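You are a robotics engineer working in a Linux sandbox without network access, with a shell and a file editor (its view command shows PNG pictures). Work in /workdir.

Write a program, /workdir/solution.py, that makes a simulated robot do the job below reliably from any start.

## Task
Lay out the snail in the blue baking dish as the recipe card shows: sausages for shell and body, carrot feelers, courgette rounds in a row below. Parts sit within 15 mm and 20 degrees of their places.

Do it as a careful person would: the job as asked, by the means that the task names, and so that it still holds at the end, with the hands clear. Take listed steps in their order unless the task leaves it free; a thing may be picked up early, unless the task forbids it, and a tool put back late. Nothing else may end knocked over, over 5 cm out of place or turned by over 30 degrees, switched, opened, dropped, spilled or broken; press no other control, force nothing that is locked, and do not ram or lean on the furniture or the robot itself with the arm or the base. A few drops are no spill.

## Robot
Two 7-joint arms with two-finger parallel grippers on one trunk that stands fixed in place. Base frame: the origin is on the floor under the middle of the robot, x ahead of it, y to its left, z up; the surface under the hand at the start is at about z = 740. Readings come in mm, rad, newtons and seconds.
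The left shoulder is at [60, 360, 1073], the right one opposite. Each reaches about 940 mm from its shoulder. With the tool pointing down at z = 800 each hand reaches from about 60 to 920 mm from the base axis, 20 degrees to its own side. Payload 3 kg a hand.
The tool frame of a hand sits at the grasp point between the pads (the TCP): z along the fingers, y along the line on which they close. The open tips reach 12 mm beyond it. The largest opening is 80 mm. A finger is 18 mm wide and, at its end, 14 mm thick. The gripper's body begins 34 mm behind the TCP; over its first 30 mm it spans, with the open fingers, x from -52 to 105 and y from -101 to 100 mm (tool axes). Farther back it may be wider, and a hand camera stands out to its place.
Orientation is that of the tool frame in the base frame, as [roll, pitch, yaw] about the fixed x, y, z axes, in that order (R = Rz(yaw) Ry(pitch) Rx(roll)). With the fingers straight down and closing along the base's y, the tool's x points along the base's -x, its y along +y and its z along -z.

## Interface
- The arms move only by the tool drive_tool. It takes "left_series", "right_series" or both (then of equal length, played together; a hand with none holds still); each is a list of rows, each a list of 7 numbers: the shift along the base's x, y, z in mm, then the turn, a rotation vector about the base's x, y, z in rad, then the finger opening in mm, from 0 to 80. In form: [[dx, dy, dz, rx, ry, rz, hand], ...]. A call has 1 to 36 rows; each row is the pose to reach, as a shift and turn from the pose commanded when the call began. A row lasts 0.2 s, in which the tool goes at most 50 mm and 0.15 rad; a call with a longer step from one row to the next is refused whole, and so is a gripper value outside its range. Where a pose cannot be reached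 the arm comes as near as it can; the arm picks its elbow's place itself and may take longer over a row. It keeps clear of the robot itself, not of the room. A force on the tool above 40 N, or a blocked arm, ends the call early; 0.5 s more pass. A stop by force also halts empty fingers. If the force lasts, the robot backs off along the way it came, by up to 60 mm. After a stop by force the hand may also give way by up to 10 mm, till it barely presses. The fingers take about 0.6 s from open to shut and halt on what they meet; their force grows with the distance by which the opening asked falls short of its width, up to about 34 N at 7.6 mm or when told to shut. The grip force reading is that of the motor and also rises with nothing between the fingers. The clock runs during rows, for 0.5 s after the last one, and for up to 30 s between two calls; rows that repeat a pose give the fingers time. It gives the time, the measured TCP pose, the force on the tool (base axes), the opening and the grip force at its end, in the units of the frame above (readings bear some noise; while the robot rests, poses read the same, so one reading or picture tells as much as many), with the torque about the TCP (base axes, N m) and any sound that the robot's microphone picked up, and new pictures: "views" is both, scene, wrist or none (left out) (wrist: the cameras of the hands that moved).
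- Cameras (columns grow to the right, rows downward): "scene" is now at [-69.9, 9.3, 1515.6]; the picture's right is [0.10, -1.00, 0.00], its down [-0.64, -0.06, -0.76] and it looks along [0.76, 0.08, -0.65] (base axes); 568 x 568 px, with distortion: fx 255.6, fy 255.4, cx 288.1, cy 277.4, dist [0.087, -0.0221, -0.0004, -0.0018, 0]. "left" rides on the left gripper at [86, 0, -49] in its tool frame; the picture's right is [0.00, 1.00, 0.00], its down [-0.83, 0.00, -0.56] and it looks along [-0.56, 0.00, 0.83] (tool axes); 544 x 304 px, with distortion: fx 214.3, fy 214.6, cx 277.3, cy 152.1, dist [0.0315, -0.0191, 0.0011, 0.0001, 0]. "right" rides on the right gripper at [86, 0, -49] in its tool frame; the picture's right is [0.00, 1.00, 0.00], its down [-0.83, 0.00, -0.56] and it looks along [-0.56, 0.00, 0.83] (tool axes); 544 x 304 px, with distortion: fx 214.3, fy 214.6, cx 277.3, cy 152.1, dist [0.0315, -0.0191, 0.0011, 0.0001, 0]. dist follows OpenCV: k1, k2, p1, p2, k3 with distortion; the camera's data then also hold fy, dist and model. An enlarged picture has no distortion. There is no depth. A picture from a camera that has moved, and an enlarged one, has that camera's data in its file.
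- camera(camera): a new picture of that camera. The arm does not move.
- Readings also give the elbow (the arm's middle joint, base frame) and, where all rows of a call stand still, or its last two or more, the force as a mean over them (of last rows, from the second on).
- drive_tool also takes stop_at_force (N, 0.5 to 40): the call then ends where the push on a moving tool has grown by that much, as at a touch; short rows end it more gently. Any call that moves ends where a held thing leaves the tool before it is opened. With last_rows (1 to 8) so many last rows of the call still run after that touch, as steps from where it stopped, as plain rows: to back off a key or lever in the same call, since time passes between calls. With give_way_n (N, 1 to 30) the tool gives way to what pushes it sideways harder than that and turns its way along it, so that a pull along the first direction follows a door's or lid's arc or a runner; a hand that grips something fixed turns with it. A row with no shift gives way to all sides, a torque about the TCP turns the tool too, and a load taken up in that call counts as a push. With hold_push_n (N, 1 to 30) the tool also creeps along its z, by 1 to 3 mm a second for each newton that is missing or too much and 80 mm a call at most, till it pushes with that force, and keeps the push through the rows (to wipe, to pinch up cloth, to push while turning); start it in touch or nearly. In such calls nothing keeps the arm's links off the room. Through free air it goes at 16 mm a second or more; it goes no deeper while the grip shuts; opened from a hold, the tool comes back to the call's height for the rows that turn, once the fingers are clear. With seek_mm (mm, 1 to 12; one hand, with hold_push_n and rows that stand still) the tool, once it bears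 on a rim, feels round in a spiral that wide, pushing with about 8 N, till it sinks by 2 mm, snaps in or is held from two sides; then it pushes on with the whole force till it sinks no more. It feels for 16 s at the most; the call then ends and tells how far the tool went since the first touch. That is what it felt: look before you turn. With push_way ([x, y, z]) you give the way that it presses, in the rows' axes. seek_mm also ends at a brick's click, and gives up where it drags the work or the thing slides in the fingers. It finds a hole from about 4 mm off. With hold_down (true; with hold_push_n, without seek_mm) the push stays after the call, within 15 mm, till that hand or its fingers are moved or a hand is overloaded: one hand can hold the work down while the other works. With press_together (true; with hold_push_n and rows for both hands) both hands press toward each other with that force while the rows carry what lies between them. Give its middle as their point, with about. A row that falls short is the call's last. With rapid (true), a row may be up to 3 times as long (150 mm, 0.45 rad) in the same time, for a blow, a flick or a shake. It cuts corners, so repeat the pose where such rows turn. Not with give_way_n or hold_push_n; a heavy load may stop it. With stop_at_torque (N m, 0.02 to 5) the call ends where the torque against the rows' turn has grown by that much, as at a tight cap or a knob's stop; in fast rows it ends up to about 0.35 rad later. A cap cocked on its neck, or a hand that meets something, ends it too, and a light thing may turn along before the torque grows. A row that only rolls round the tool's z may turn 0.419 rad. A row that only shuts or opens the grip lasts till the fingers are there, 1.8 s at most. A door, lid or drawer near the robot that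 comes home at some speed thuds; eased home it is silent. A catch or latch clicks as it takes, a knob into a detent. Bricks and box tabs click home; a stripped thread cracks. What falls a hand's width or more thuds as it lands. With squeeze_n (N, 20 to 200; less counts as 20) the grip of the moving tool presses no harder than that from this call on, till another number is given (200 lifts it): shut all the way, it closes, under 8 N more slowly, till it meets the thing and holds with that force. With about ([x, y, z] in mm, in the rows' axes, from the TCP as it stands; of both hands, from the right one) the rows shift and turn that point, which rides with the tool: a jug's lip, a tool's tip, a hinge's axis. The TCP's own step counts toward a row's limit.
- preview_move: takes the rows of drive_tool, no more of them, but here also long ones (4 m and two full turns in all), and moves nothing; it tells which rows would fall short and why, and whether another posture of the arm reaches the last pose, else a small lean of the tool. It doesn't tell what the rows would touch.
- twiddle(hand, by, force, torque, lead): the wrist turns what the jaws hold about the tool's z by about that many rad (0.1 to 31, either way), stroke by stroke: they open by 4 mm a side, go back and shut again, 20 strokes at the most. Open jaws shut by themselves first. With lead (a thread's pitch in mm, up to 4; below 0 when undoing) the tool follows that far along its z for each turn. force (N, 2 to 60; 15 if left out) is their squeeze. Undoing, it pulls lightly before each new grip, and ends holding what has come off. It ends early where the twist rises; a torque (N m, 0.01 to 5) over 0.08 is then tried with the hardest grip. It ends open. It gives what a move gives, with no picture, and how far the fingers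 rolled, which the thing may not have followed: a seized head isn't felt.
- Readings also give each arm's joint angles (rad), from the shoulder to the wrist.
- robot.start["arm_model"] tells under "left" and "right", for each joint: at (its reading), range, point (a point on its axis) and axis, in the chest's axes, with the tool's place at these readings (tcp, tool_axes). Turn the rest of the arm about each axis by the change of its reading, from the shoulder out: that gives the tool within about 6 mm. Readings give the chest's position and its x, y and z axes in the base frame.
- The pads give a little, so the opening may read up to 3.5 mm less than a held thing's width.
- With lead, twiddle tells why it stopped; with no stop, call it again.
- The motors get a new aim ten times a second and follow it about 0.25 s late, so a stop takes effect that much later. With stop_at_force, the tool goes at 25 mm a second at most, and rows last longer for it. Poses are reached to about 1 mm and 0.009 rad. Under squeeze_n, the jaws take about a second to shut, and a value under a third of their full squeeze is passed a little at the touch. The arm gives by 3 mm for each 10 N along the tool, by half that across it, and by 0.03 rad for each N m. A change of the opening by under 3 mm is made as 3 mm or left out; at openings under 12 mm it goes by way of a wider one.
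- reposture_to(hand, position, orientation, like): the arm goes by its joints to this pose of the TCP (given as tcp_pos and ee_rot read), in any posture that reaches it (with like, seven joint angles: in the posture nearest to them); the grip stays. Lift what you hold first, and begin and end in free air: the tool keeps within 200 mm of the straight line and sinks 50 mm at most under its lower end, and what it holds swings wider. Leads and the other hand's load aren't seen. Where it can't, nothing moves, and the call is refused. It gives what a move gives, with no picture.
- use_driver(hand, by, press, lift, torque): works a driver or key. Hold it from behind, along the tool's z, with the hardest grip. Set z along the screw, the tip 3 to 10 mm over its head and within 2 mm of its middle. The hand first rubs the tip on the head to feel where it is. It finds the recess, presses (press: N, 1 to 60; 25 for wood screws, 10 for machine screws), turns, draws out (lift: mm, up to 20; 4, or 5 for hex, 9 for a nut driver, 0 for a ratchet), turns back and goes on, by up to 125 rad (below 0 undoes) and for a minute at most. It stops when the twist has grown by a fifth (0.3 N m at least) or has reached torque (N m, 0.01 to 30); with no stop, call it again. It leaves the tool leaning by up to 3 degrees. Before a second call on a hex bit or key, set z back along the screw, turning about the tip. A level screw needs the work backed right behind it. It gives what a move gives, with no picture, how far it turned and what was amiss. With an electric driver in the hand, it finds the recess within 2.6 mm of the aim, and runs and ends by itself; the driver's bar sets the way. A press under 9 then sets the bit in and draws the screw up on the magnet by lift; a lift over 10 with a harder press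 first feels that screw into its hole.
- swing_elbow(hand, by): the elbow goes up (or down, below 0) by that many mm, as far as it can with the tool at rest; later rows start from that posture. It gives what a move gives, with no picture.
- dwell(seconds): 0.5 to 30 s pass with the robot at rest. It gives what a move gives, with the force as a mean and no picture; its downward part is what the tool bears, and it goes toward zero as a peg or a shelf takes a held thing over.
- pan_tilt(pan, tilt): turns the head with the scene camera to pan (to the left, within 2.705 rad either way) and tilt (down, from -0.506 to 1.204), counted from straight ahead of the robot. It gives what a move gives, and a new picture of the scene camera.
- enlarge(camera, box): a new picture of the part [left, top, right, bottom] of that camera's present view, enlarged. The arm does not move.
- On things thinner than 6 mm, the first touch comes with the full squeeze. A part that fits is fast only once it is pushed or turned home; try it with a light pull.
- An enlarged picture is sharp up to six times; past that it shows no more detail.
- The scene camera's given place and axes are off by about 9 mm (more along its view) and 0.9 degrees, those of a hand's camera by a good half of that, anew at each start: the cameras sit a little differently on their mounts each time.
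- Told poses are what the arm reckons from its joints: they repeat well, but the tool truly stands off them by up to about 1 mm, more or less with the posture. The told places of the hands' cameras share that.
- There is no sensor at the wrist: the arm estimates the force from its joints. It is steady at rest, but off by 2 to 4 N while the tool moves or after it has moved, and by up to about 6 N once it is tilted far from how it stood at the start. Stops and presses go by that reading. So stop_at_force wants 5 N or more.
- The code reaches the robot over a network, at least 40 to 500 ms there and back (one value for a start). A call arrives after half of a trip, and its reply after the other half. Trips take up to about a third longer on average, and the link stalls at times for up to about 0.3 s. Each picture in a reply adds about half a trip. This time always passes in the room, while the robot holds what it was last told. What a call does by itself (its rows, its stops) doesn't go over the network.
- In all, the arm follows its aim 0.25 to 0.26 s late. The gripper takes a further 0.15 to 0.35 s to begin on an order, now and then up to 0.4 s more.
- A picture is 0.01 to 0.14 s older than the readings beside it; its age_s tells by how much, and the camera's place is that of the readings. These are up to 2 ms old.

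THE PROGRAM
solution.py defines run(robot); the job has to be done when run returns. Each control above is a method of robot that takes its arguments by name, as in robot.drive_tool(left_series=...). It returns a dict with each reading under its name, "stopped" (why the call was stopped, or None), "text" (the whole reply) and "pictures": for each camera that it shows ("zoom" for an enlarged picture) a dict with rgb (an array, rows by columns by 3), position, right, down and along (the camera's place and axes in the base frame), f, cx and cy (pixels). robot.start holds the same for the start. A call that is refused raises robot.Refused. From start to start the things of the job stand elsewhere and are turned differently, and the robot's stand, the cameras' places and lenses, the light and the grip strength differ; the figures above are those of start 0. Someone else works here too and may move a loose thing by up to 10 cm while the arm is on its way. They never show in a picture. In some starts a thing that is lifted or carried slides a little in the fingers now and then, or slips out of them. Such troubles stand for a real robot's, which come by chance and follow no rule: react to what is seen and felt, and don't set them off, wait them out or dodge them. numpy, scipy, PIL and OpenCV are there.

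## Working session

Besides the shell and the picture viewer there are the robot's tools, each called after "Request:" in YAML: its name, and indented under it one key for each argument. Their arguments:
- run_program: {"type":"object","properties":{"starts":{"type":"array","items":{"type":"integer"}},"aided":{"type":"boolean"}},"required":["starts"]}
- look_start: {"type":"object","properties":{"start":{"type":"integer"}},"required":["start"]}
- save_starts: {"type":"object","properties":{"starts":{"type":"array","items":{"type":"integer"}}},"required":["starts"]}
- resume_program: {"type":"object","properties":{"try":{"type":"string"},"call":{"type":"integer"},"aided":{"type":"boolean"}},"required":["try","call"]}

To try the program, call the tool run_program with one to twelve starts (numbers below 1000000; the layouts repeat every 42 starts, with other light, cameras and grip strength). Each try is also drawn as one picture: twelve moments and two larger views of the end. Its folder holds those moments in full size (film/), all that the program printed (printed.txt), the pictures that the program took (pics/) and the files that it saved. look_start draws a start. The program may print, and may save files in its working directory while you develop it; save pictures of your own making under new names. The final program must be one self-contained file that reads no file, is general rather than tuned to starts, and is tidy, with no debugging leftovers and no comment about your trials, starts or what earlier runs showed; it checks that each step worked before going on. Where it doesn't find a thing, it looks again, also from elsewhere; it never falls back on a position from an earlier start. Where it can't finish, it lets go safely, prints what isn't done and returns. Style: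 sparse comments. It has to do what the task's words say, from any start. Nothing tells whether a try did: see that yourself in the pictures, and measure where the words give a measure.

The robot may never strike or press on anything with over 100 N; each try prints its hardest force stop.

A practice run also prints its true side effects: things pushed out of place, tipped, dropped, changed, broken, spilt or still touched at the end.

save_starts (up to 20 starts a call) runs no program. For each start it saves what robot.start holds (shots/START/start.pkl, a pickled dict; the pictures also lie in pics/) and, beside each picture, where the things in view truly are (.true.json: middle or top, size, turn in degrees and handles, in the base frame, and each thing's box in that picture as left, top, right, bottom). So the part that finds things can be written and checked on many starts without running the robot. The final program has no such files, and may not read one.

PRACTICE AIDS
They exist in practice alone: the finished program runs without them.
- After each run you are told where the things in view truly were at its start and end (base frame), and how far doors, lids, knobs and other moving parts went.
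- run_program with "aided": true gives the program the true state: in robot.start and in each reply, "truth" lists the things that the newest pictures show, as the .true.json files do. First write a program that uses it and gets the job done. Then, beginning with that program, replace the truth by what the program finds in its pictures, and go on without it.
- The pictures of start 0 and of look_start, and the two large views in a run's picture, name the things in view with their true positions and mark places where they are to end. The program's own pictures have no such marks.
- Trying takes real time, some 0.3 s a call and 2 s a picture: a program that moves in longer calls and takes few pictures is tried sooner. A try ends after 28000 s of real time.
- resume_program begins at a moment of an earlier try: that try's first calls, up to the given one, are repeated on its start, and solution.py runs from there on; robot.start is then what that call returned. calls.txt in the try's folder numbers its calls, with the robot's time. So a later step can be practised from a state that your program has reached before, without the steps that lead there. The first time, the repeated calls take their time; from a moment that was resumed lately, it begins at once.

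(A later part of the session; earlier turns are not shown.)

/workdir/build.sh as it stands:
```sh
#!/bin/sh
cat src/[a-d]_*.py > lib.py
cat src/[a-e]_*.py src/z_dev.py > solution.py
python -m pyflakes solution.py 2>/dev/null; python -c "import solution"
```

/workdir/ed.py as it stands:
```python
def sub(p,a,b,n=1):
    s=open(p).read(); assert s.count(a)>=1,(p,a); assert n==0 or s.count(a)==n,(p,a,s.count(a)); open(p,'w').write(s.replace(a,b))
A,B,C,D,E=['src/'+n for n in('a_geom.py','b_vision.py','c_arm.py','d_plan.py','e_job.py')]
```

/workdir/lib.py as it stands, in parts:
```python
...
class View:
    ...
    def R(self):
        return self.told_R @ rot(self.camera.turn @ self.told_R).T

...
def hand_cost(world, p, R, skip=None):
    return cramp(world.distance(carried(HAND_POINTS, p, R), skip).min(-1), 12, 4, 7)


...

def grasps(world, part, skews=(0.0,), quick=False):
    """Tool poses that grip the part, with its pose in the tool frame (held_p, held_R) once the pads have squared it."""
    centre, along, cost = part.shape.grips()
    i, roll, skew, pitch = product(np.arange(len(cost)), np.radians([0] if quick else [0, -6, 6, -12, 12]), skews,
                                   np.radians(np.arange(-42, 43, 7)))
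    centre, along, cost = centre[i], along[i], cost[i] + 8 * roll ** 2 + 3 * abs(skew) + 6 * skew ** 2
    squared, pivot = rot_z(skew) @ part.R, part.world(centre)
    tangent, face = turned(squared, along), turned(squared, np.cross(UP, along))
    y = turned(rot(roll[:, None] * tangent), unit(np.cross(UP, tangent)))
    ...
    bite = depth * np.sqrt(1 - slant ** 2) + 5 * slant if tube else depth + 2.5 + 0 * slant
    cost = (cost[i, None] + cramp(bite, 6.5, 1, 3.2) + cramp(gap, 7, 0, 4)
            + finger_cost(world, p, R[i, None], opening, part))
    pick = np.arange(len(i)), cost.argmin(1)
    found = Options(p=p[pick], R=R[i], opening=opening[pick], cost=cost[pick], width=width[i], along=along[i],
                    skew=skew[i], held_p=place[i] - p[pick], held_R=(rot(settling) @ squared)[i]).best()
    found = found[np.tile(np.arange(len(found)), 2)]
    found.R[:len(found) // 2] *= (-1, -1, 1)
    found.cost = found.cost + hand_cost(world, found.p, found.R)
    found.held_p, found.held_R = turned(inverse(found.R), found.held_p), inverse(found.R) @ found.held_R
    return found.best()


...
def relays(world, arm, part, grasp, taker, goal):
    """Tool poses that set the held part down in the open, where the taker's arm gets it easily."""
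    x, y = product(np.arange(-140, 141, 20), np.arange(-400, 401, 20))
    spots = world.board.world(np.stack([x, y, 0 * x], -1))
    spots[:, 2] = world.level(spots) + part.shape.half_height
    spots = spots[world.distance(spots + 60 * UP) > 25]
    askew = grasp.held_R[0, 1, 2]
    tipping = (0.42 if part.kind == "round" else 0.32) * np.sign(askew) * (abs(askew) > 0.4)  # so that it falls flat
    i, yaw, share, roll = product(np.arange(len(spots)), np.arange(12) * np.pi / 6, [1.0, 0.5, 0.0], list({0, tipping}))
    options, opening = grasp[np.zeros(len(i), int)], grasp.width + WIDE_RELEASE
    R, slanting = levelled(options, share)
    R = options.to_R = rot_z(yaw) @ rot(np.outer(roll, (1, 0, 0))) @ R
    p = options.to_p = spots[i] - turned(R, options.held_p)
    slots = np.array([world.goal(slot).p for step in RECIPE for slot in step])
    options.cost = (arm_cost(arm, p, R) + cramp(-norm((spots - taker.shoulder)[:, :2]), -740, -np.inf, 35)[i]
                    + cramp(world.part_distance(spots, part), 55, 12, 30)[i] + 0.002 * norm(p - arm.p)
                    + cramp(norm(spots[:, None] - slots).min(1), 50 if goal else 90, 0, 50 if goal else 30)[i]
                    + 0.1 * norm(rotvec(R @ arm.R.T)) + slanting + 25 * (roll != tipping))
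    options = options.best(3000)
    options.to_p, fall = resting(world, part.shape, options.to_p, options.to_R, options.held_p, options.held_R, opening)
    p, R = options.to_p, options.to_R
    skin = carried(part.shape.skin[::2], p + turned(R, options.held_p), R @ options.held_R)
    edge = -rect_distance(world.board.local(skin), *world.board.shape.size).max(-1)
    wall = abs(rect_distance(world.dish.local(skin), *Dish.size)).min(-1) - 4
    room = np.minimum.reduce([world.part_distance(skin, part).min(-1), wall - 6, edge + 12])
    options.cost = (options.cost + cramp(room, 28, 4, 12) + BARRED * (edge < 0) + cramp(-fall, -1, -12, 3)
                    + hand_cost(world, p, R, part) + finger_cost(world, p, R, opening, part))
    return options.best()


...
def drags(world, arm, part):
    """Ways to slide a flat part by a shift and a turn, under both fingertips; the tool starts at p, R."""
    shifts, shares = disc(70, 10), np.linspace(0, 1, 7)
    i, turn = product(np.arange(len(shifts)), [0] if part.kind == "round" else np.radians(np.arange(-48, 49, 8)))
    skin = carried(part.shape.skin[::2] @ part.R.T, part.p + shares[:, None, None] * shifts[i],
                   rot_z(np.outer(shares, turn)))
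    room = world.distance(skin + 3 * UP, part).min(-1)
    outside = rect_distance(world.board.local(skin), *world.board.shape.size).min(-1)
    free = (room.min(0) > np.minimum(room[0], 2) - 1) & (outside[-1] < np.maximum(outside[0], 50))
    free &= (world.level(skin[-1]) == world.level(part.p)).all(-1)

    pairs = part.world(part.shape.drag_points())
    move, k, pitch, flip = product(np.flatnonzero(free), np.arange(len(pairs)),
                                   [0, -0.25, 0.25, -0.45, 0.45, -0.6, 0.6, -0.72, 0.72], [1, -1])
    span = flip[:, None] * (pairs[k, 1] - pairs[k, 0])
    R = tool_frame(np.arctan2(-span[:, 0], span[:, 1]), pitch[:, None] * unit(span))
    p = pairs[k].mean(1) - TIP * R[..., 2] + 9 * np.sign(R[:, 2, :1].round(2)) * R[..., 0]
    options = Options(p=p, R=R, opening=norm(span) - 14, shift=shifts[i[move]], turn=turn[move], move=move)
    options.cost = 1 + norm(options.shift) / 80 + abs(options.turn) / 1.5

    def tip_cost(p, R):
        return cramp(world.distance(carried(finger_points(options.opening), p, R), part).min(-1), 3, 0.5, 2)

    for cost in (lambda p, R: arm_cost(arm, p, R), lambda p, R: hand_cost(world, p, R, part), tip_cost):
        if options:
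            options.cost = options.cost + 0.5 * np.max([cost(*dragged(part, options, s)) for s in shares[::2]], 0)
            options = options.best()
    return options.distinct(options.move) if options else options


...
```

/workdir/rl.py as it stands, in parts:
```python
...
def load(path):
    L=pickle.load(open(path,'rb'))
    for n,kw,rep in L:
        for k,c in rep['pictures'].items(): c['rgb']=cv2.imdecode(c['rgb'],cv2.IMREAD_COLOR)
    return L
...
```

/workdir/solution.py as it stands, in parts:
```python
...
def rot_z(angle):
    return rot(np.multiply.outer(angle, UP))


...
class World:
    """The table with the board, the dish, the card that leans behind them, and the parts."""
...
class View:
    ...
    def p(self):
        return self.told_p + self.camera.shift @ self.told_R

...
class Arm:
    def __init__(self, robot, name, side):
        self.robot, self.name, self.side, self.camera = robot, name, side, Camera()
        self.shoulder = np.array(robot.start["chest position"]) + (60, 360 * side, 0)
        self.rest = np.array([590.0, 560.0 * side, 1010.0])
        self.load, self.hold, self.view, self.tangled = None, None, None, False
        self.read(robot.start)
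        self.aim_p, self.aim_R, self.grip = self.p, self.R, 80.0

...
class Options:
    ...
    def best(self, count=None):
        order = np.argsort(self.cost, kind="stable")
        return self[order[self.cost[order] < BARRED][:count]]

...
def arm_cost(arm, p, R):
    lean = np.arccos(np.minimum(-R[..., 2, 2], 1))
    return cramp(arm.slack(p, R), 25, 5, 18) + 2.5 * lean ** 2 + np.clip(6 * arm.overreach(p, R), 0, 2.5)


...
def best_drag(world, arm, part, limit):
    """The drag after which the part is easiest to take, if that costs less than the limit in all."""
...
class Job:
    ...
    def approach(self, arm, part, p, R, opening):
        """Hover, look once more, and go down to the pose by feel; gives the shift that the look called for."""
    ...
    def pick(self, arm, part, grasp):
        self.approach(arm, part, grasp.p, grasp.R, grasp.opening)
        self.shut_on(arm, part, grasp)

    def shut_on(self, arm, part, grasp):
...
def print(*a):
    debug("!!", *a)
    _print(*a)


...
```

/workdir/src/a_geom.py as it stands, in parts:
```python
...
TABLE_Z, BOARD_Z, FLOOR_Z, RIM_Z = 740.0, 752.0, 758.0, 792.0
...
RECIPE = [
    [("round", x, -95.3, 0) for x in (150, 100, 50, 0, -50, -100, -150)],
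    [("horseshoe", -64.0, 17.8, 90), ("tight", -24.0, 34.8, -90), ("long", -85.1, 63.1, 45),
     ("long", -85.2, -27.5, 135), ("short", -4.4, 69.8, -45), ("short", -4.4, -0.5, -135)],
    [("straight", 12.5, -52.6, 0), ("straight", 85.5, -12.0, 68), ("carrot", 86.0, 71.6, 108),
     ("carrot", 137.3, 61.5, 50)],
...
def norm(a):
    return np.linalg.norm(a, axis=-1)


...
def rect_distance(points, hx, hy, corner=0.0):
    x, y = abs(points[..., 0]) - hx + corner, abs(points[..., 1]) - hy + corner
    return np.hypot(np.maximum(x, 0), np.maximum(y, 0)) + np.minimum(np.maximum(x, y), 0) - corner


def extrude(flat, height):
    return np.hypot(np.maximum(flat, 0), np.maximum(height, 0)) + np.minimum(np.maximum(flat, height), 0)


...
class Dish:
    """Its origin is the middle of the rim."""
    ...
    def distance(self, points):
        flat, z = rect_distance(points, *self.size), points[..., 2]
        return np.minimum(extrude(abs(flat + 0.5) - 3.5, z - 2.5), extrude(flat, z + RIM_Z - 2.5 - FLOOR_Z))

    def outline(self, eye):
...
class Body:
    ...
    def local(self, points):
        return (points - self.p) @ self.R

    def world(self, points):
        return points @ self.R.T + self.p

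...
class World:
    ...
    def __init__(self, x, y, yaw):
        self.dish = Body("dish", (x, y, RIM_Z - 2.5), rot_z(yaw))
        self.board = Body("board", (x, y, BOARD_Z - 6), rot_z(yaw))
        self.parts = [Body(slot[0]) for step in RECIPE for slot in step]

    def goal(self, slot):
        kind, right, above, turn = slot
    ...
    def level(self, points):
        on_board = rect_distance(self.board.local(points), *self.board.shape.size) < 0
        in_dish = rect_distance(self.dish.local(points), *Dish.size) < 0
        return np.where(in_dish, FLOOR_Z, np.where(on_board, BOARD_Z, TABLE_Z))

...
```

```bash
cd /workdir; export OMP_NUM_THREADS=1; cp -r src tmp/src_045; python - <<'E'
from ed import *
sub(A,'''        flat, z = rect_distance(points, *self.size), points[..., 2]
        return np.minimum(extrude(abs(flat + 0.5) - 3.5, z - 2.5), extrude(flat, z + RIM_Z - 2.5 - FLOOR_Z))
''','''        """For clearance, the wall's outer corners count as square."""
        inner, outer, z = rect_distance(points, *self.size), rect_distance(points, *self.size[:2]), points[..., 2]
        wall = np.maximum(outer - 3, -inner - 4)
        return np.minimum(extrude(wall, z - 2.5), extrude(inner, z + RIM_Z - 2.5 - FLOOR_Z))
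''')
sub(A,'''        self.parts = [Body(slot[0]) for step in RECIPE for slot in step]
''','''        self.parts = [Body(slot[0]) for step in RECIPE for slot in step]
        self.failed_grasps = []
''')
sub(D,"wall = abs(rect_distance(world.dish.local(skin), *Dish.size)).min(-1) - 4","wall = abs(rect_distance(world.dish.local(skin), *Dish.size[:2])).min(-1) - 4")
sub(D,'''def grasps(world''','''def failure_cost(world, p, R):
    return sum(2.5 * np.exp(-(norm(p - grasp.p) / 14) ** 2) * (R[..., 1] @ grasp.R[:, 1]) ** 4
               for grasp in world.failed_grasps)


def grasps(world''')
sub(D,"found.cost = found.cost + hand_cost(world, found.p, found.R)","found.cost = found.cost + hand_cost(world, found.p, found.R) + failure_cost(world, found.p, found.R)")
sub(D,"    free &= (world.level(skin[-1]) == world.level(part.p)).all(-1)\n","    free &= (world.level(skin[-1]) == world.level(part.p)).all(-1) & (norm(shifts[i]) + abs(turn) > 0)\n")
E
grep -n "misses" src/*.py | cut -c1-200
```

```text
src/a_geom.py:236:        self.searches = self.relays = self.misses = self.flips = 0
src/e_job.py:297:        if not best or best[0] > 9 or part.misses > 1:
src/e_job.py:300:            drag = part.flat and now > 7 - 3 * part.misses and best_drag(self.world, arm, part, now + 2 * part.misses)
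src/e_job.py:303:                part.misses = 0
src/e_job.py:312:        part.misses += 1
src/e_job.py:314:        part.misses, part.relays = 0, part.relays + (not direct)
```

```bash
cd /workdir; export OMP_NUM_THREADS=1; python - <<'E'
from ed import *
sub(D,"sum(2.5 * np.exp","sum(1.5 * np.exp")
sub(E,'''        self.approach(arm, part, grasp.p, grasp.R, grasp.opening)
        self.shut_on(arm, part, grasp)
''','''        self.world.failed_grasps.append(grasp)  # till it has worked
        self.approach(arm, part, grasp.p, grasp.R, grasp.opening)
        self.shut_on(arm, part, grasp)
        self.world.failed_grasps.pop()
''')
E
./build.sh; python - <<'E'
import numpy as np, importlib.util
spec=importlib.util.spec_from_file_location('s','solution.py'); S=importlib.util.module_from_spec(spec); spec.loader.exec_module(S)
import pickle,rl
L=rl.load('runs/045_start72/log.pkl')
class R: start=L[0][2] if 'chest position' in L[0][2] else None
w=S.World(720,20,0)
def put(kind,p,yaw):
    b=[q for q in w.parts if q.kind==kind and not q.known][0]; b.p=np.array(p,float); b.R=S.rot_z(np.radians(yaw)); b.known=True; return b
b=put('long',(620.2,251.8,761),180); put('short',(686.4,323.6,761),0)
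arm=S.Arm(R,'left',1)
for k in range(4):
    g=S.grasps(w,b); g.cost=g.cost+S.arm_cost(arm,g.p,g.R); g=g.best(); print(len(g),g.cost[:3],g.p[0],g.R[0][:,1],g.opening[0]); w.failed_grasps.append(g[0])
d=S.best_drag(w,arm,b,12); print(d and (d.shift,d.turn,d.cost))
E
```

```text
425 [0.7 0.7 0.8] [586.7 253.9 766.9] [ 0.5  0.9 -0. ] 33.252147828747844
425 [1.3 1.3 1.3] [652.7 254.3 768.8] [-0.5  0.9 -0.1] 33.24769757592629
425 [2.2 2.2 2.2] [586.7 253.9 766.9] [ 0.5  0.9 -0. ] 33.252147828747844
425 [2.5 2.5 2.5] [646.6 251.5 768.8] [-0.4  0.9 -0.1] 28.243981833812526
(array([10., 10.,  0.]), np.float64(0.0), np.float64(1.176776695296637))
```

Request:
run_program:
  starts: [72,114,115,47,53,56,57,58,59,61,63,64]

```text
start 72: the program ran to its end; ended at 913 s after 277 calls; force stops 0; side effects: none; picture: runs/046_start72/film.png
truly, at the start (base frame, mm): tight curled sausage middle [529.0, 391.0, 754.0], turned 52.0 degrees; horseshoe sausage middle [712.0, 458.0, 757.0], turned 24.0 degrees; short curved sausage middle [493.0, 131.0, 749.0], turned 135.0 degrees; short curved sausage middle [686.0, 323.0, 761.0], turned -35.0 degrees; long curved sausage middle [881.0, 430.0, 761.0], turned -82.0 degrees; long curved sausage middle [620.0, 250.0, 761.0], turned -180.0 degrees; straight sausage middle [598.0, -379.0, 761.0], turned 145.0 degrees; straight sausage middle [834.0, -402.0, 761.0], turned -96.0 degrees; carrot stick middle [901.0, -250.0, 746.0], turned 83.0 degrees; carrot stick middle [877.0, -378.0, 758.0], turned 64.0 degrees; courgette round middle [862.0, -313.0, 759.0], turned -131.0 degrees; courgette round middle [845.0, -210.0, 759.0], turned 13.0 degrees; courgette round middle [720.0, -225.0, 759.0], turned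 10.0 degrees; courgette round middle [739.0, -363.0, 759.0], turned 169.0 degrees; courgette round middle [492.0, -144.0, 747.0], turned 136.0 degrees; courgette round middle [514.0, -217.0, 747.0], turned 117.0 degrees
truly, at the end (base frame, mm): tight curled sausage middle [753.0, 43.0, 767.0], turned -179.0 degrees; horseshoe sausage middle [738.0, 86.0, 767.0], turned 2.0 degrees; short curved sausage middle [717.0, 20.0, 767.0], turned 134.0 degrees; short curved sausage middle [795.0, 22.0, 767.0], turned -135.0 degrees; long curved sausage middle [691.0, 112.0, 767.0], turned 44.0 degrees; long curved sausage middle [788.0, 113.0, 767.0], turned -46.0 degrees; straight sausage middle [669.0, 7.0, 767.0], turned -90.0 degrees; straight sausage middle [709.0, -66.0, 767.0], turned 158.0 degrees; carrot stick middle [782.0, -115.0, 764.0], turned -40.0 degrees; carrot stick middle [792.0, -64.0, 764.0], turned 19.0 degrees; courgette round middle [629.0, 122.0, 765.0], turned 91.0 degrees; courgette round middle [627.0, 72.0, 765.0], turned 169.0 degrees; courgette round middle [628.0, -30.0, 765.0], turned 80.0 degrees; courgette round middle [627.0, 170.0, 765.0], turned -103.0 degrees; courgette round middle [627.0, -79.0, 765.0], turned 164.0 degrees; courgette round middle [624.0, 23.0, 765.0], turned 103.0 degrees
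The snail is laid out.

start 114: the program ran to its end; ended at 874 s after 279 calls; force stops 0; side effects: none; picture: runs/046_start114/film.png
truly, at the start (base frame, mm): tight curled sausage middle [529.0, 391.0, 754.0], turned 52.0 degrees; horseshoe sausage middle [712.0, 459.0, 757.0], turned 24.0 degrees; short curved sausage middle [493.0, 132.0, 749.0], turned 135.0 degrees; short curved sausage middle [686.0, 323.0, 761.0], turned -35.0 degrees; long curved sausage middle [880.0, 431.0, 761.0], turned -82.0 degrees; long curved sausage middle [620.0, 251.0, 761.0], turned -179.0 degrees; straight sausage middle [598.0, -379.0, 761.0], turned 145.0 degrees; straight sausage middle [834.0, -402.0, 761.0], turned -96.0 degrees; carrot stick middle [901.0, -249.0, 746.0], turned 83.0 degrees; carrot stick middle [877.0, -378.0, 758.0], turned 65.0 degrees; courgette round middle [862.0, -313.0, 759.0], turned -131.0 degrees; courgette round middle [845.0, -210.0, 759.0], turned 13.0 degrees; courgette round middle [720.0, -225.0, 759.0], turned 10.0 degrees; courgette round middle [739.0, -363.0, 759.0], turned 169.0 degrees; courgette round middle [492.0, -144.0, 747.0], turned 136.0 degrees; courgette round middle [514.0, -217.0, 747.0], turned 117.0 degrees
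truly, at the end (base frame, mm): tight curled sausage middle [753.0, 45.0, 767.0], turned 172.0 degrees; horseshoe sausage middle [736.0, 86.0, 767.0], turned 0.0 degrees; short curved sausage middle [715.0, 24.0, 767.0], turned 136.0 degrees; short curved sausage middle [793.0, 22.0, 767.0], turned -136.0 degrees; long curved sausage middle [686.0, 110.0, 767.0], turned 45.0 degrees; long curved sausage middle [786.0, 110.0, 767.0], turned -44.0 degrees; straight sausage middle [669.0, 10.0, 767.0], turned -90.0 degrees; straight sausage middle [708.0, -63.0, 767.0], turned 158.0 degrees; carrot stick middle [780.0, -115.0, 764.0], turned -40.0 degrees; carrot stick middle [790.0, -64.0, 764.0], turned 18.0 degrees; courgette round middle [626.0, 123.0, 765.0], turned 90.0 degrees; courgette round middle [625.0, 72.0, 765.0], turned 75.0 degrees; courgette round middle [626.0, -28.0, 765.0], turned 80.0 degrees; courgette round middle [625.0, 172.0, 765.0], turned -94.0 degrees; courgette round middle [626.0, -77.0, 765.0], turned -137.0 degrees; courgette round middle [627.0, 22.0, 765.0], turned 76.0 degrees
The snail is laid out.

start 115: the program ran to its end; ended at 843 s after 246 calls; force stops 0; side effects: none; picture: runs/046_start115/film.png
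truly, at the start (base frame, mm): tight curled sausage middle [606.0, 364.0, 761.0], turned 48.0 degrees; horseshoe sausage middle [796.0, 329.0, 761.0], turned 162.0 degrees; short curved sausage middle [460.0, 335.0, 749.0], turned 147.0 degrees; short curved sausage middle [696.0, 504.0, 758.0], turned -106.0 degrees; long curved sausage middle [663.0, 297.0, 761.0], turned 180.0 degrees; long curved sausage middle [600.0, 512.0, 754.0], turned 178.0 degrees; straight sausage middle [524.0, -265.0, 761.0], turned -97.0 degrees; straight sausage middle [740.0, -322.0, 761.0], turned 0.0 degrees; carrot stick middle [728.0, -169.0, 758.0], turned 164.0 degrees; carrot stick middle [675.0, -373.0, 746.0], turned -7.0 degrees; courgette round middle [849.0, -350.0, 755.0], turned -88.0 degrees; courgette round middle [741.0, -221.0, 759.0], turned 178.0 degrees; courgette round middle [817.0, -240.0, 759.0], turned 83.0 degrees; courgette round middle [670.0, -247.0, 759.0], turned 60.0 degrees; courgette round middle [486.0, -42.0, 754.0], turned 143.0 degrees; courgette round middle [605.0, -247.0, 759.0], turned 160.0 degrees
truly, at the end (base frame, mm): tight curled sausage middle [699.0, 96.0, 767.0], turned -179.0 degrees; horseshoe sausage middle [687.0, 135.0, 767.0], turned -2.0 degrees; short curved sausage middle [668.0, 69.0, 767.0], turned 135.0 degrees; short curved sausage middle [740.0, 75.0, 767.0], turned -137.0 degrees; long curved sausage middle [639.0, 163.0, 767.0], turned 43.0 degrees; long curved sausage middle [738.0, 158.0, 767.0], turned -45.0 degrees; straight sausage middle [620.0, 59.0, 767.0], turned -90.0 degrees; straight sausage middle [658.0, -14.0, 767.0], turned -22.0 degrees; carrot stick middle [742.0, -15.0, 764.0], turned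 18.0 degrees; carrot stick middle [734.0, -66.0, 764.0], turned -40.0 degrees; courgette round middle [575.0, 221.0, 765.0], turned -115.0 degrees; courgette round middle [577.0, 72.0, 765.0], turned -178.0 degrees; courgette round middle [577.0, 120.0, 765.0], turned -6.0 degrees; courgette round middle [577.0, 21.0, 765.0], turned -9.0 degrees; courgette round middle [575.0, -79.0, 765.0], turned -171.0 degrees; courgette round middle [577.0, -27.0, 765.0], turned 175.0 degrees
The snail is laid out.

start 47: the program ran to its end; ended at 784 s after 243 calls; force stops 0; side effects: none; picture: runs/046_start47/film.png
truly, at the start (base frame, mm): tight curled sausage middle [508.0, 505.0, 761.0], turned 94.0 degrees; horseshoe sausage middle [740.0, 375.0, 761.0], turned 0.0 degrees; short curved sausage middle [472.0, 319.0, 753.0], turned -164.0 degrees; short curved sausage middle [673.0, 444.0, 761.0], turned 3.0 degrees; long curved sausage middle [836.0, 398.0, 761.0], turned 106.0 degrees; long curved sausage middle [587.0, 562.0, 754.0], turned 5.0 degrees; straight sausage middle [541.0, -165.0, 761.0], turned -88.0 degrees; straight sausage middle [740.0, -272.0, 761.0], turned 0.0 degrees; carrot stick middle [794.0, -333.0, 746.0], turned -158.0 degrees; carrot stick middle [856.0, -277.0, 754.0], turned 151.0 degrees; courgette round middle [672.0, -322.0, 754.0], turned -75.0 degrees; courgette round middle [824.0, -193.0, 759.0], turned -111.0 degrees; courgette round middle [670.0, -125.0, 759.0], turned 10.0 degrees; courgette round middle [700.0, -227.0, 759.0], turned -105.0 degrees; courgette round middle [588.0, -104.0, 759.0], turned -178.0 degrees; courgette round middle [454.0, -144.0, 747.0], turned 9.0 degrees
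truly, at the end (base frame, mm): tight curled sausage middle [705.0, 142.0, 767.0], turned -174.0 degrees; horseshoe sausage middle [688.0, 184.0, 767.0], turned 0.0 degrees; short curved sausage middle [664.0, 121.0, 767.0], turned 134.0 degrees; short curved sausage middle [745.0, 119.0, 767.0], turned -136.0 degrees; long curved sausage middle [738.0, 208.0, 767.0], turned -45.0 degrees; long curved sausage middle [639.0, 208.0, 767.0], turned 45.0 degrees; straight sausage middle [621.0, 106.0, 767.0], turned -90.0 degrees; straight sausage middle [660.0, 33.0, 767.0], turned -22.0 degrees; carrot stick middle [732.0, -17.0, 764.0], turned -41.0 degrees; carrot stick middle [743.0, 33.0, 764.0], turned -162.0 degrees; courgette round middle [575.0, 269.0, 765.0], turned -27.0 degrees; courgette round middle [578.0, 218.0, 765.0], turned -62.0 degrees; courgette round middle [577.0, 71.0, 765.0], turned 132.0 degrees; courgette round middle [578.0, 170.0, 765.0], turned 59.0 degrees; courgette round middle [577.0, -30.0, 765.0], turned -38.0 degrees; courgette round middle [578.0, 120.0, 765.0], turned -150.0 degrees
The snail is laid out.

start 53: the program ran to its end; ended at 613 s after 194 calls; force stops 0; side effects: none; picture: runs/046_start53/film.png
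truly, at the start (base frame, mm): tight curled sausage middle [536.0, 410.0, 749.0], turned -81.0 degrees; horseshoe sausage middle [736.0, 362.0, 761.0], turned -28.0 degrees; short curved sausage middle [676.0, 449.0, 761.0], turned 25.0 degrees; short curved sausage middle [865.0, 496.0, 761.0], turned 47.0 degrees; long curved sausage middle [886.0, 419.0, 760.0], turned -2.0 degrees; long curved sausage middle [505.0, 269.0, 749.0], turned 138.0 degrees; straight sausage middle [577.0, -364.0, 760.0], turned -62.0 degrees; straight sausage middle [717.0, -370.0, 759.0], turned 130.0 degrees; carrot stick middle [872.0, -341.0, 758.0], turned -56.0 degrees; carrot stick middle [796.0, -185.0, 758.0], turned 8.0 degrees; courgette round middle [900.0, -227.0, 755.0], turned -13.0 degrees; courgette round middle [785.0, -247.0, 759.0], turned -40.0 degrees; courgette round middle [710.0, -277.0, 759.0], turned -96.0 degrees; courgette round middle [799.0, -313.0, 759.0], turned -13.0 degrees; courgette round middle [520.0, -71.0, 747.0], turned 27.0 degrees; courgette round middle [655.0, -247.0, 759.0], turned 160.0 degrees
truly, at the end (base frame, mm): tight curled sausage middle [755.0, 93.0, 767.0], turned -180.0 degrees; horseshoe sausage middle [739.0, 135.0, 767.0], turned 2.0 degrees; short curved sausage middle [794.0, 70.0, 767.0], turned -135.0 degrees; short curved sausage middle [715.0, 70.0, 767.0], turned 133.0 degrees; long curved sausage middle [788.0, 161.0, 767.0], turned -46.0 degrees; long curved sausage middle [688.0, 159.0, 767.0], turned 45.0 degrees; straight sausage middle [707.0, -16.0, 767.0], turned 158.0 degrees; straight sausage middle [666.0, 60.0, 767.0], turned -89.0 degrees; carrot stick middle [782.0, -67.0, 764.0], turned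 -40.0 degrees; carrot stick middle [793.0, -16.0, 764.0], turned 18.0 degrees; courgette round middle [624.0, 220.0, 765.0], turned -95.0 degrees; courgette round middle [624.0, 71.0, 765.0], turned 72.0 degrees; courgette round middle [628.0, 120.0, 765.0], turned -25.0 degrees; courgette round middle [624.0, 173.0, 765.0], turned 128.0 degrees; courgette round middle [626.0, -80.0, 765.0], turned -89.0 degrees; courgette round middle [627.0, 20.0, 765.0], turned 8.0 degrees
The snail is laid out.

start 56: the program ran to its end; ended at 585 s after 196 calls; force stops 0; side effects: none; picture: runs/046_start56/film.png
truly, at the start (base frame, mm): tight curled sausage middle [483.0, 134.0, 752.0], turned 94.0 degrees; horseshoe sausage middle [688.0, 316.0, 761.0], turned -21.0 degrees; short curved sausage middle [475.0, 386.0, 749.0], turned 97.0 degrees; short curved sausage middle [830.0, 469.0, 761.0], turned -34.0 degrees; long curved sausage middle [832.0, 368.0, 761.0], turned 31.0 degrees; long curved sausage middle [553.0, 440.0, 761.0], turned 43.0 degrees; straight sausage middle [570.0, -340.0, 761.0], turned 2.0 degrees; straight sausage middle [740.0, -322.0, 761.0], turned 0.0 degrees; carrot stick middle [798.0, -210.0, 758.0], turned -105.0 degrees; carrot stick middle [692.0, -374.0, 754.0], turned -131.0 degrees; courgette round middle [676.0, -265.0, 759.0], turned 35.0 degrees; courgette round middle [856.0, -207.0, 753.0], turned -109.0 degrees; courgette round middle [670.0, -175.0, 759.0], turned 10.0 degrees; courgette round middle [834.0, -296.0, 759.0], turned -160.0 degrees; courgette round middle [493.0, -6.0, 756.0], turned 86.0 degrees; courgette round middle [605.0, -247.0, 759.0], turned 160.0 degrees
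truly, at the end (base frame, mm): tight curled sausage middle [706.0, 95.0, 767.0], turned -177.0 degrees; horseshoe sausage middle [689.0, 134.0, 767.0], turned 4.0 degrees; short curved sausage middle [668.0, 72.0, 767.0], turned 135.0 degrees; short curved sausage middle [745.0, 73.0, 767.0], turned -135.0 degrees; long curved sausage middle [639.0, 158.0, 767.0], turned 46.0 degrees; long curved sausage middle [738.0, 161.0, 767.0], turned -45.0 degrees; straight sausage middle [659.0, -16.0, 767.0], turned -22.0 degrees; straight sausage middle [620.0, 58.0, 767.0], turned -90.0 degrees; carrot stick middle [744.0, -15.0, 764.0], turned 18.0 degrees; carrot stick middle [732.0, -66.0, 764.0], turned 140.0 degrees; courgette round middle [573.0, 123.0, 765.0], turned -9.0 degrees; courgette round middle [576.0, 219.0, 765.0], turned -63.0 degrees; courgette round middle [579.0, -30.0, 765.0], turned 164.0 degrees; courgette round middle [579.0, 171.0, 765.0], turned 93.0 degrees; courgette round middle [577.0, -80.0, 765.0], turned 94.0 degrees; courgette round middle [578.0, 70.0, 765.0], turned -122.0 degrees
Trouble: something seems to have moved.
Trouble: something seems to have moved.
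The snail is laid out.

start 57: the program ran to its end; ended at 626 s after 191 calls; force stops 0; side effects: none; picture: runs/046_start57/film.png
truly, at the start (base frame, mm): tight curled sausage middle [486.0, 171.0, 756.0], turned -134.0 degrees; horseshoe sausage middle [694.0, 333.0, 761.0], turned 24.0 degrees; short curved sausage middle [458.0, 268.0, 749.0], turned 44.0 degrees; short curved sausage middle [785.0, 340.0, 761.0], turned -71.0 degrees; long curved sausage middle [861.0, 464.0, 754.0], turned -78.0 degrees; long curved sausage middle [562.0, 481.0, 761.0], turned 143.0 degrees; straight sausage middle [495.0, -279.0, 760.0], turned 174.0 degrees; straight sausage middle [670.0, -258.0, 761.0], turned -26.0 degrees; carrot stick middle [820.0, -345.0, 758.0], turned -114.0 degrees; carrot stick middle [823.0, -248.0, 758.0], turned 109.0 degrees; courgette round middle [735.0, -162.0, 759.0], turned 107.0 degrees; courgette round middle [679.0, -367.0, 756.0], turned 175.0 degrees; courgette round middle [795.0, -180.0, 759.0], turned -33.0 degrees; courgette round middle [770.0, -258.0, 759.0], turned 158.0 degrees; courgette round middle [605.0, -175.0, 759.0], turned 110.0 degrees; courgette round middle [453.0, -114.0, 747.0], turned -7.0 degrees
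truly, at the end (base frame, mm): tight curled sausage middle [704.0, 91.0, 767.0], turned -178.0 degrees; horseshoe sausage middle [688.0, 132.0, 767.0], turned -1.0 degrees; short curved sausage middle [662.0, 71.0, 767.0], turned 134.0 degrees; short curved sausage middle [745.0, 72.0, 767.0], turned -134.0 degrees; long curved sausage middle [640.0, 159.0, 767.0], turned 46.0 degrees; long curved sausage middle [735.0, 158.0, 767.0], turned -46.0 degrees; straight sausage middle [659.0, -18.0, 767.0], turned 158.0 degrees; straight sausage middle [620.0, 57.0, 767.0], turned -90.0 degrees; carrot stick middle [732.0, -68.0, 764.0], turned -40.0 degrees; carrot stick middle [742.0, -16.0, 764.0], turned 18.0 degrees; courgette round middle [577.0, 69.0, 765.0], turned -150.0 degrees; courgette round middle [577.0, 217.0, 765.0], turned 23.0 degrees; courgette round middle [577.0, 120.0, 765.0], turned 130.0 degrees; courgette round middle [576.0, 169.0, 765.0], turned 92.0 degrees; courgette round middle [575.0, -80.0, 765.0], turned -124.0 degrees; courgette round middle [576.0, -31.0, 765.0], turned 175.0 degrees
The snail is laid out.

start 58: the program ran to its end; ended at 591 s after 203 calls; force stops 0; side effects: none; picture: runs/046_start58/film.png
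truly, at the start (base frame, mm): tight curled sausage middle [501.0, 508.0, 749.0], turned 23.0 degrees; horseshoe sausage middle [751.0, 368.0, 761.0], turned -60.0 degrees; short curved sausage middle [456.0, 212.0, 749.0], turned 112.0 degrees; short curved sausage middle [635.0, 404.0, 761.0], turned -98.0 degrees; long curved sausage middle [828.0, 485.0, 761.0], turned 89.0 degrees; long curved sausage middle [485.0, 406.0, 758.0], turned -47.0 degrees; straight sausage middle [481.0, -272.0, 757.0], turned -3.0 degrees; straight sausage middle [686.0, -350.0, 761.0], turned -159.0 degrees; carrot stick middle [854.0, -171.0, 754.0], turned -153.0 degrees; carrot stick middle [762.0, -356.0, 758.0], turned -95.0 degrees; courgette round middle [848.0, -301.0, 755.0], turned 100.0 degrees; courgette round middle [753.0, -227.0, 759.0], turned -179.0 degrees; courgette round middle [658.0, -168.0, 759.0], turned 120.0 degrees; courgette round middle [670.0, -247.0, 759.0], turned 60.0 degrees; courgette round middle [488.0, -133.0, 754.0], turned 135.0 degrees; courgette round middle [574.0, -204.0, 759.0], turned 170.0 degrees
truly, at the end (base frame, mm): tight curled sausage middle [701.0, 94.0, 767.0], turned -178.0 degrees; horseshoe sausage middle [688.0, 135.0, 767.0], turned 0.0 degrees; short curved sausage middle [668.0, 68.0, 767.0], turned 135.0 degrees; short curved sausage middle [743.0, 72.0, 767.0], turned -135.0 degrees; long curved sausage middle [735.0, 162.0, 767.0], turned -45.0 degrees; long curved sausage middle [637.0, 157.0, 767.0], turned 46.0 degrees; straight sausage middle [620.0, 58.0, 767.0], turned -90.0 degrees; straight sausage middle [658.0, -15.0, 767.0], turned 158.0 degrees; carrot stick middle [731.0, -67.0, 764.0], turned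 140.0 degrees; carrot stick middle [743.0, -16.0, 764.0], turned -162.0 degrees; courgette round middle [575.0, 220.0, 765.0], turned 71.0 degrees; courgette round middle [576.0, 170.0, 765.0], turned -108.0 degrees; courgette round middle [577.0, 21.0, 765.0], turned -15.0 degrees; courgette round middle [573.0, 123.0, 765.0], turned 26.0 degrees; courgette round middle [575.0, -30.0, 765.0], turned 178.0 degrees; courgette round middle [577.0, 70.0, 765.0], turned -84.0 degrees
The snail is laid out.

start 59: the program ran to its end; ended at 584 s after 205 calls; force stops 0; side effects: none; picture: runs/046_start59/film.png
truly, at the start (base frame, mm): tight curled sausage middle [542.0, 272.0, 758.0], turned -157.0 degrees; horseshoe sausage middle [795.0, 274.0, 761.0], turned 133.0 degrees; short curved sausage middle [513.0, 174.0, 749.0], turned -39.0 degrees; short curved sausage middle [746.0, 466.0, 752.0], turned 5.0 degrees; long curved sausage middle [884.0, 347.0, 761.0], turned 76.0 degrees; long curved sausage middle [637.0, 363.0, 761.0], turned -88.0 degrees; straight sausage middle [583.0, -341.0, 761.0], turned 26.0 degrees; straight sausage middle [715.0, -389.0, 761.0], turned -160.0 degrees; carrot stick middle [830.0, -430.0, 746.0], turned 11.0 degrees; carrot stick middle [903.0, -312.0, 753.0], turned 62.0 degrees; courgette round middle [781.0, -239.0, 759.0], turned 75.0 degrees; courgette round middle [794.0, -317.0, 759.0], turned -103.0 degrees; courgette round middle [720.0, -225.0, 759.0], turned 10.0 degrees; courgette round middle [861.0, -227.0, 759.0], turned -143.0 degrees; courgette round middle [526.0, -250.0, 747.0], turned 31.0 degrees; courgette round middle [590.0, -234.0, 759.0], turned -148.0 degrees
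truly, at the end (base frame, mm): tight curled sausage middle [754.0, 42.0, 767.0], turned 174.0 degrees; horseshoe sausage middle [737.0, 84.0, 767.0], turned 1.0 degrees; short curved sausage middle [796.0, 21.0, 767.0], turned -134.0 degrees; short curved sausage middle [714.0, 20.0, 767.0], turned 134.0 degrees; long curved sausage middle [688.0, 110.0, 767.0], turned 45.0 degrees; long curved sausage middle [784.0, 110.0, 767.0], turned -42.0 degrees; straight sausage middle [669.0, 6.0, 767.0], turned 90.0 degrees; straight sausage middle [709.0, -69.0, 767.0], turned 158.0 degrees; carrot stick middle [795.0, -67.0, 764.0], turned 18.0 degrees; carrot stick middle [781.0, -118.0, 764.0], turned -40.0 degrees; courgette round middle [622.0, 71.0, 765.0], turned 143.0 degrees; courgette round middle [625.0, 169.0, 765.0], turned -107.0 degrees; courgette round middle [626.0, -30.0, 765.0], turned 76.0 degrees; courgette round middle [625.0, 121.0, 765.0], turned -59.0 degrees; courgette round middle [627.0, 19.0, 765.0], turned -99.0 degrees; courgette round middle [627.0, -79.0, 765.0], turned -170.0 degrees
The snail is laid out.

start 61: the program ran to its end; ended at 528 s after 179 calls; force stops 0; side effects: none; picture: runs/046_start61/film.png
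truly, at the start (base frame, mm): tight curled sausage middle [524.0, 338.0, 761.0], turned 153.0 degrees; horseshoe sausage middle [814.0, 448.0, 761.0], turned -175.0 degrees; short curved sausage middle [590.0, 389.0, 761.0], turned 0.0 degrees; short curved sausage middle [718.0, 499.0, 761.0], turned 97.0 degrees; long curved sausage middle [734.0, 389.0, 761.0], turned 3.0 degrees; long curved sausage middle [537.0, 450.0, 761.0], turned -25.0 degrees; straight sausage middle [513.0, -288.0, 761.0], turned -101.0 degrees; straight sausage middle [851.0, -349.0, 758.0], turned -141.0 degrees; carrot stick middle [725.0, -172.0, 758.0], turned -35.0 degrees; carrot stick middle [785.0, -252.0, 758.0], turned 54.0 degrees; courgette round middle [852.0, -189.0, 754.0], turned -63.0 degrees; courgette round middle [654.0, -375.0, 753.0], turned -72.0 degrees; courgette round middle [723.0, -342.0, 759.0], turned -20.0 degrees; courgette round middle [782.0, -160.0, 759.0], turned -93.0 degrees; courgette round middle [446.0, -143.0, 747.0], turned 158.0 degrees; courgette round middle [608.0, -291.0, 759.0], turned -86.0 degrees
truly, at the end (base frame, mm): tight curled sausage middle [704.0, 93.0, 767.0], turned -178.0 degrees; horseshoe sausage middle [688.0, 134.0, 767.0], turned 2.0 degrees; short curved sausage middle [744.0, 72.0, 767.0], turned -135.0 degrees; short curved sausage middle [666.0, 70.0, 767.0], turned 135.0 degrees; long curved sausage middle [738.0, 159.0, 767.0], turned -45.0 degrees; long curved sausage middle [638.0, 160.0, 767.0], turned 45.0 degrees; straight sausage middle [620.0, 57.0, 767.0], turned -90.0 degrees; straight sausage middle [657.0, -17.0, 767.0], turned -22.0 degrees; carrot stick middle [742.0, -16.0, 764.0], turned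 -162.0 degrees; carrot stick middle [733.0, -68.0, 764.0], turned 140.0 degrees; courgette round middle [575.0, 219.0, 765.0], turned -135.0 degrees; courgette round middle [577.0, 169.0, 765.0], turned -110.0 degrees; courgette round middle [577.0, 119.0, 765.0], turned 15.0 degrees; courgette round middle [578.0, 20.0, 765.0], turned 64.0 degrees; courgette round middle [578.0, -31.0, 765.0], turned -16.0 degrees; courgette round middle [577.0, 69.0, 765.0], turned -54.0 degrees
The snail is laid out.

start 63: the program ran to its end; ended at 573 s after 180 calls; force stops 0; side effects: none; picture: runs/046_start63/film.png
truly, at the start (base frame, mm): tight curled sausage middle [521.0, 192.0, 749.0], turned -65.0 degrees; horseshoe sausage middle [733.0, 268.0, 761.0], turned 15.0 degrees; short curved sausage middle [539.0, 301.0, 758.0], turned -28.0 degrees; short curved sausage middle [779.0, 449.0, 761.0], turned 60.0 degrees; long curved sausage middle [861.0, 456.0, 759.0], turned 110.0 degrees; long curved sausage middle [616.0, 414.0, 761.0], turned 128.0 degrees; straight sausage middle [639.0, -383.0, 761.0], turned -61.0 degrees; straight sausage middle [747.0, -400.0, 761.0], turned -161.0 degrees; carrot stick middle [859.0, -239.0, 758.0], turned 132.0 degrees; carrot stick middle [824.0, -382.0, 758.0], turned 116.0 degrees; courgette round middle [799.0, -216.0, 759.0], turned -138.0 degrees; courgette round middle [854.0, -298.0, 759.0], turned -103.0 degrees; courgette round middle [720.0, -225.0, 759.0], turned 10.0 degrees; courgette round middle [753.0, -300.0, 759.0], turned 154.0 degrees; courgette round middle [541.0, -41.0, 755.0], turned 149.0 degrees; courgette round middle [677.0, -288.0, 759.0], turned -66.0 degrees
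truly, at the end (base frame, mm): tight curled sausage middle [755.0, 45.0, 767.0], turned -180.0 degrees; horseshoe sausage middle [738.0, 85.0, 767.0], turned -1.0 degrees; short curved sausage middle [793.0, 21.0, 767.0], turned -135.0 degrees; short curved sausage middle [719.0, 20.0, 767.0], turned 136.0 degrees; long curved sausage middle [688.0, 109.0, 767.0], turned 46.0 degrees; long curved sausage middle [788.0, 110.0, 767.0], turned -45.0 degrees; straight sausage middle [671.0, 6.0, 767.0], turned -90.0 degrees; straight sausage middle [709.0, -66.0, 767.0], turned 158.0 degrees; carrot stick middle [784.0, -118.0, 764.0], turned 140.0 degrees; carrot stick middle [794.0, -66.0, 764.0], turned -162.0 degrees; courgette round middle [628.0, 19.0, 765.0], turned -128.0 degrees; courgette round middle [625.0, 169.0, 765.0], turned 0.0 degrees; courgette round middle [629.0, -32.0, 765.0], turned 74.0 degrees; courgette round middle [627.0, 118.0, 765.0], turned 153.0 degrees; courgette round middle [626.0, -82.0, 765.0], turned -165.0 degrees; courgette round middle [628.0, 69.0, 765.0], turned -160.0 degrees
The snail is laid out.

start 64: the program ran to its end; ended at 544 s after 180 calls; force stops 0; side effects: none; picture: runs/046_start64/film.png
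truly, at the start (base frame, mm): tight curled sausage middle [670.0, 379.0, 761.0], turned -27.0 degrees; horseshoe sausage middle [766.0, 364.0, 761.0], turned 172.0 degrees; short curved sausage middle [551.0, 466.0, 761.0], turned -179.0 degrees; short curved sausage middle [775.0, 448.0, 761.0], turned -125.0 degrees; long curved sausage middle [875.0, 412.0, 761.0], turned -84.0 degrees; long curved sausage middle [665.0, 544.0, 761.0], turned 35.0 degrees; straight sausage middle [517.0, -205.0, 749.0], turned -59.0 degrees; straight sausage middle [773.0, -291.0, 761.0], turned 57.0 degrees; carrot stick middle [779.0, -121.0, 758.0], turned 154.0 degrees; carrot stick middle [886.0, -117.0, 758.0], turned -172.0 degrees; courgette round middle [900.0, -242.0, 755.0], turned -113.0 degrees; courgette round middle [857.0, -305.0, 759.0], turned -81.0 degrees; courgette round middle [720.0, -125.0, 759.0], turned 10.0 degrees; courgette round middle [720.0, -197.0, 759.0], turned 60.0 degrees; courgette round middle [534.0, -10.0, 753.0], turned 15.0 degrees; courgette round middle [659.0, -284.0, 759.0], turned 170.0 degrees
truly, at the end (base frame, mm): tight curled sausage middle [754.0, 143.0, 767.0], turned 180.0 degrees; horseshoe sausage middle [738.0, 183.0, 767.0], turned -1.0 degrees; short curved sausage middle [716.0, 120.0, 767.0], turned 135.0 degrees; short curved sausage middle [795.0, 123.0, 767.0], turned -134.0 degrees; long curved sausage middle [685.0, 207.0, 767.0], turned 47.0 degrees; long curved sausage middle [788.0, 207.0, 767.0], turned -46.0 degrees; straight sausage middle [668.0, 106.0, 767.0], turned 90.0 degrees; straight sausage middle [708.0, 33.0, 767.0], turned -22.0 degrees; carrot stick middle [792.0, 34.0, 764.0], turned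 18.0 degrees; carrot stick middle [782.0, -20.0, 764.0], turned 139.0 degrees; courgette round middle [624.0, 271.0, 765.0], turned 164.0 degrees; courgette round middle [628.0, 224.0, 765.0], turned -48.0 degrees; courgette round middle [627.0, 69.0, 765.0], turned 74.0 degrees; courgette round middle [624.0, 121.0, 765.0], turned -103.0 degrees; courgette round middle [625.0, 20.0, 765.0], turned 31.0 degrees; courgette round middle [628.0, 169.0, 765.0], turned -29.0 degrees
The snail is laid out.
```

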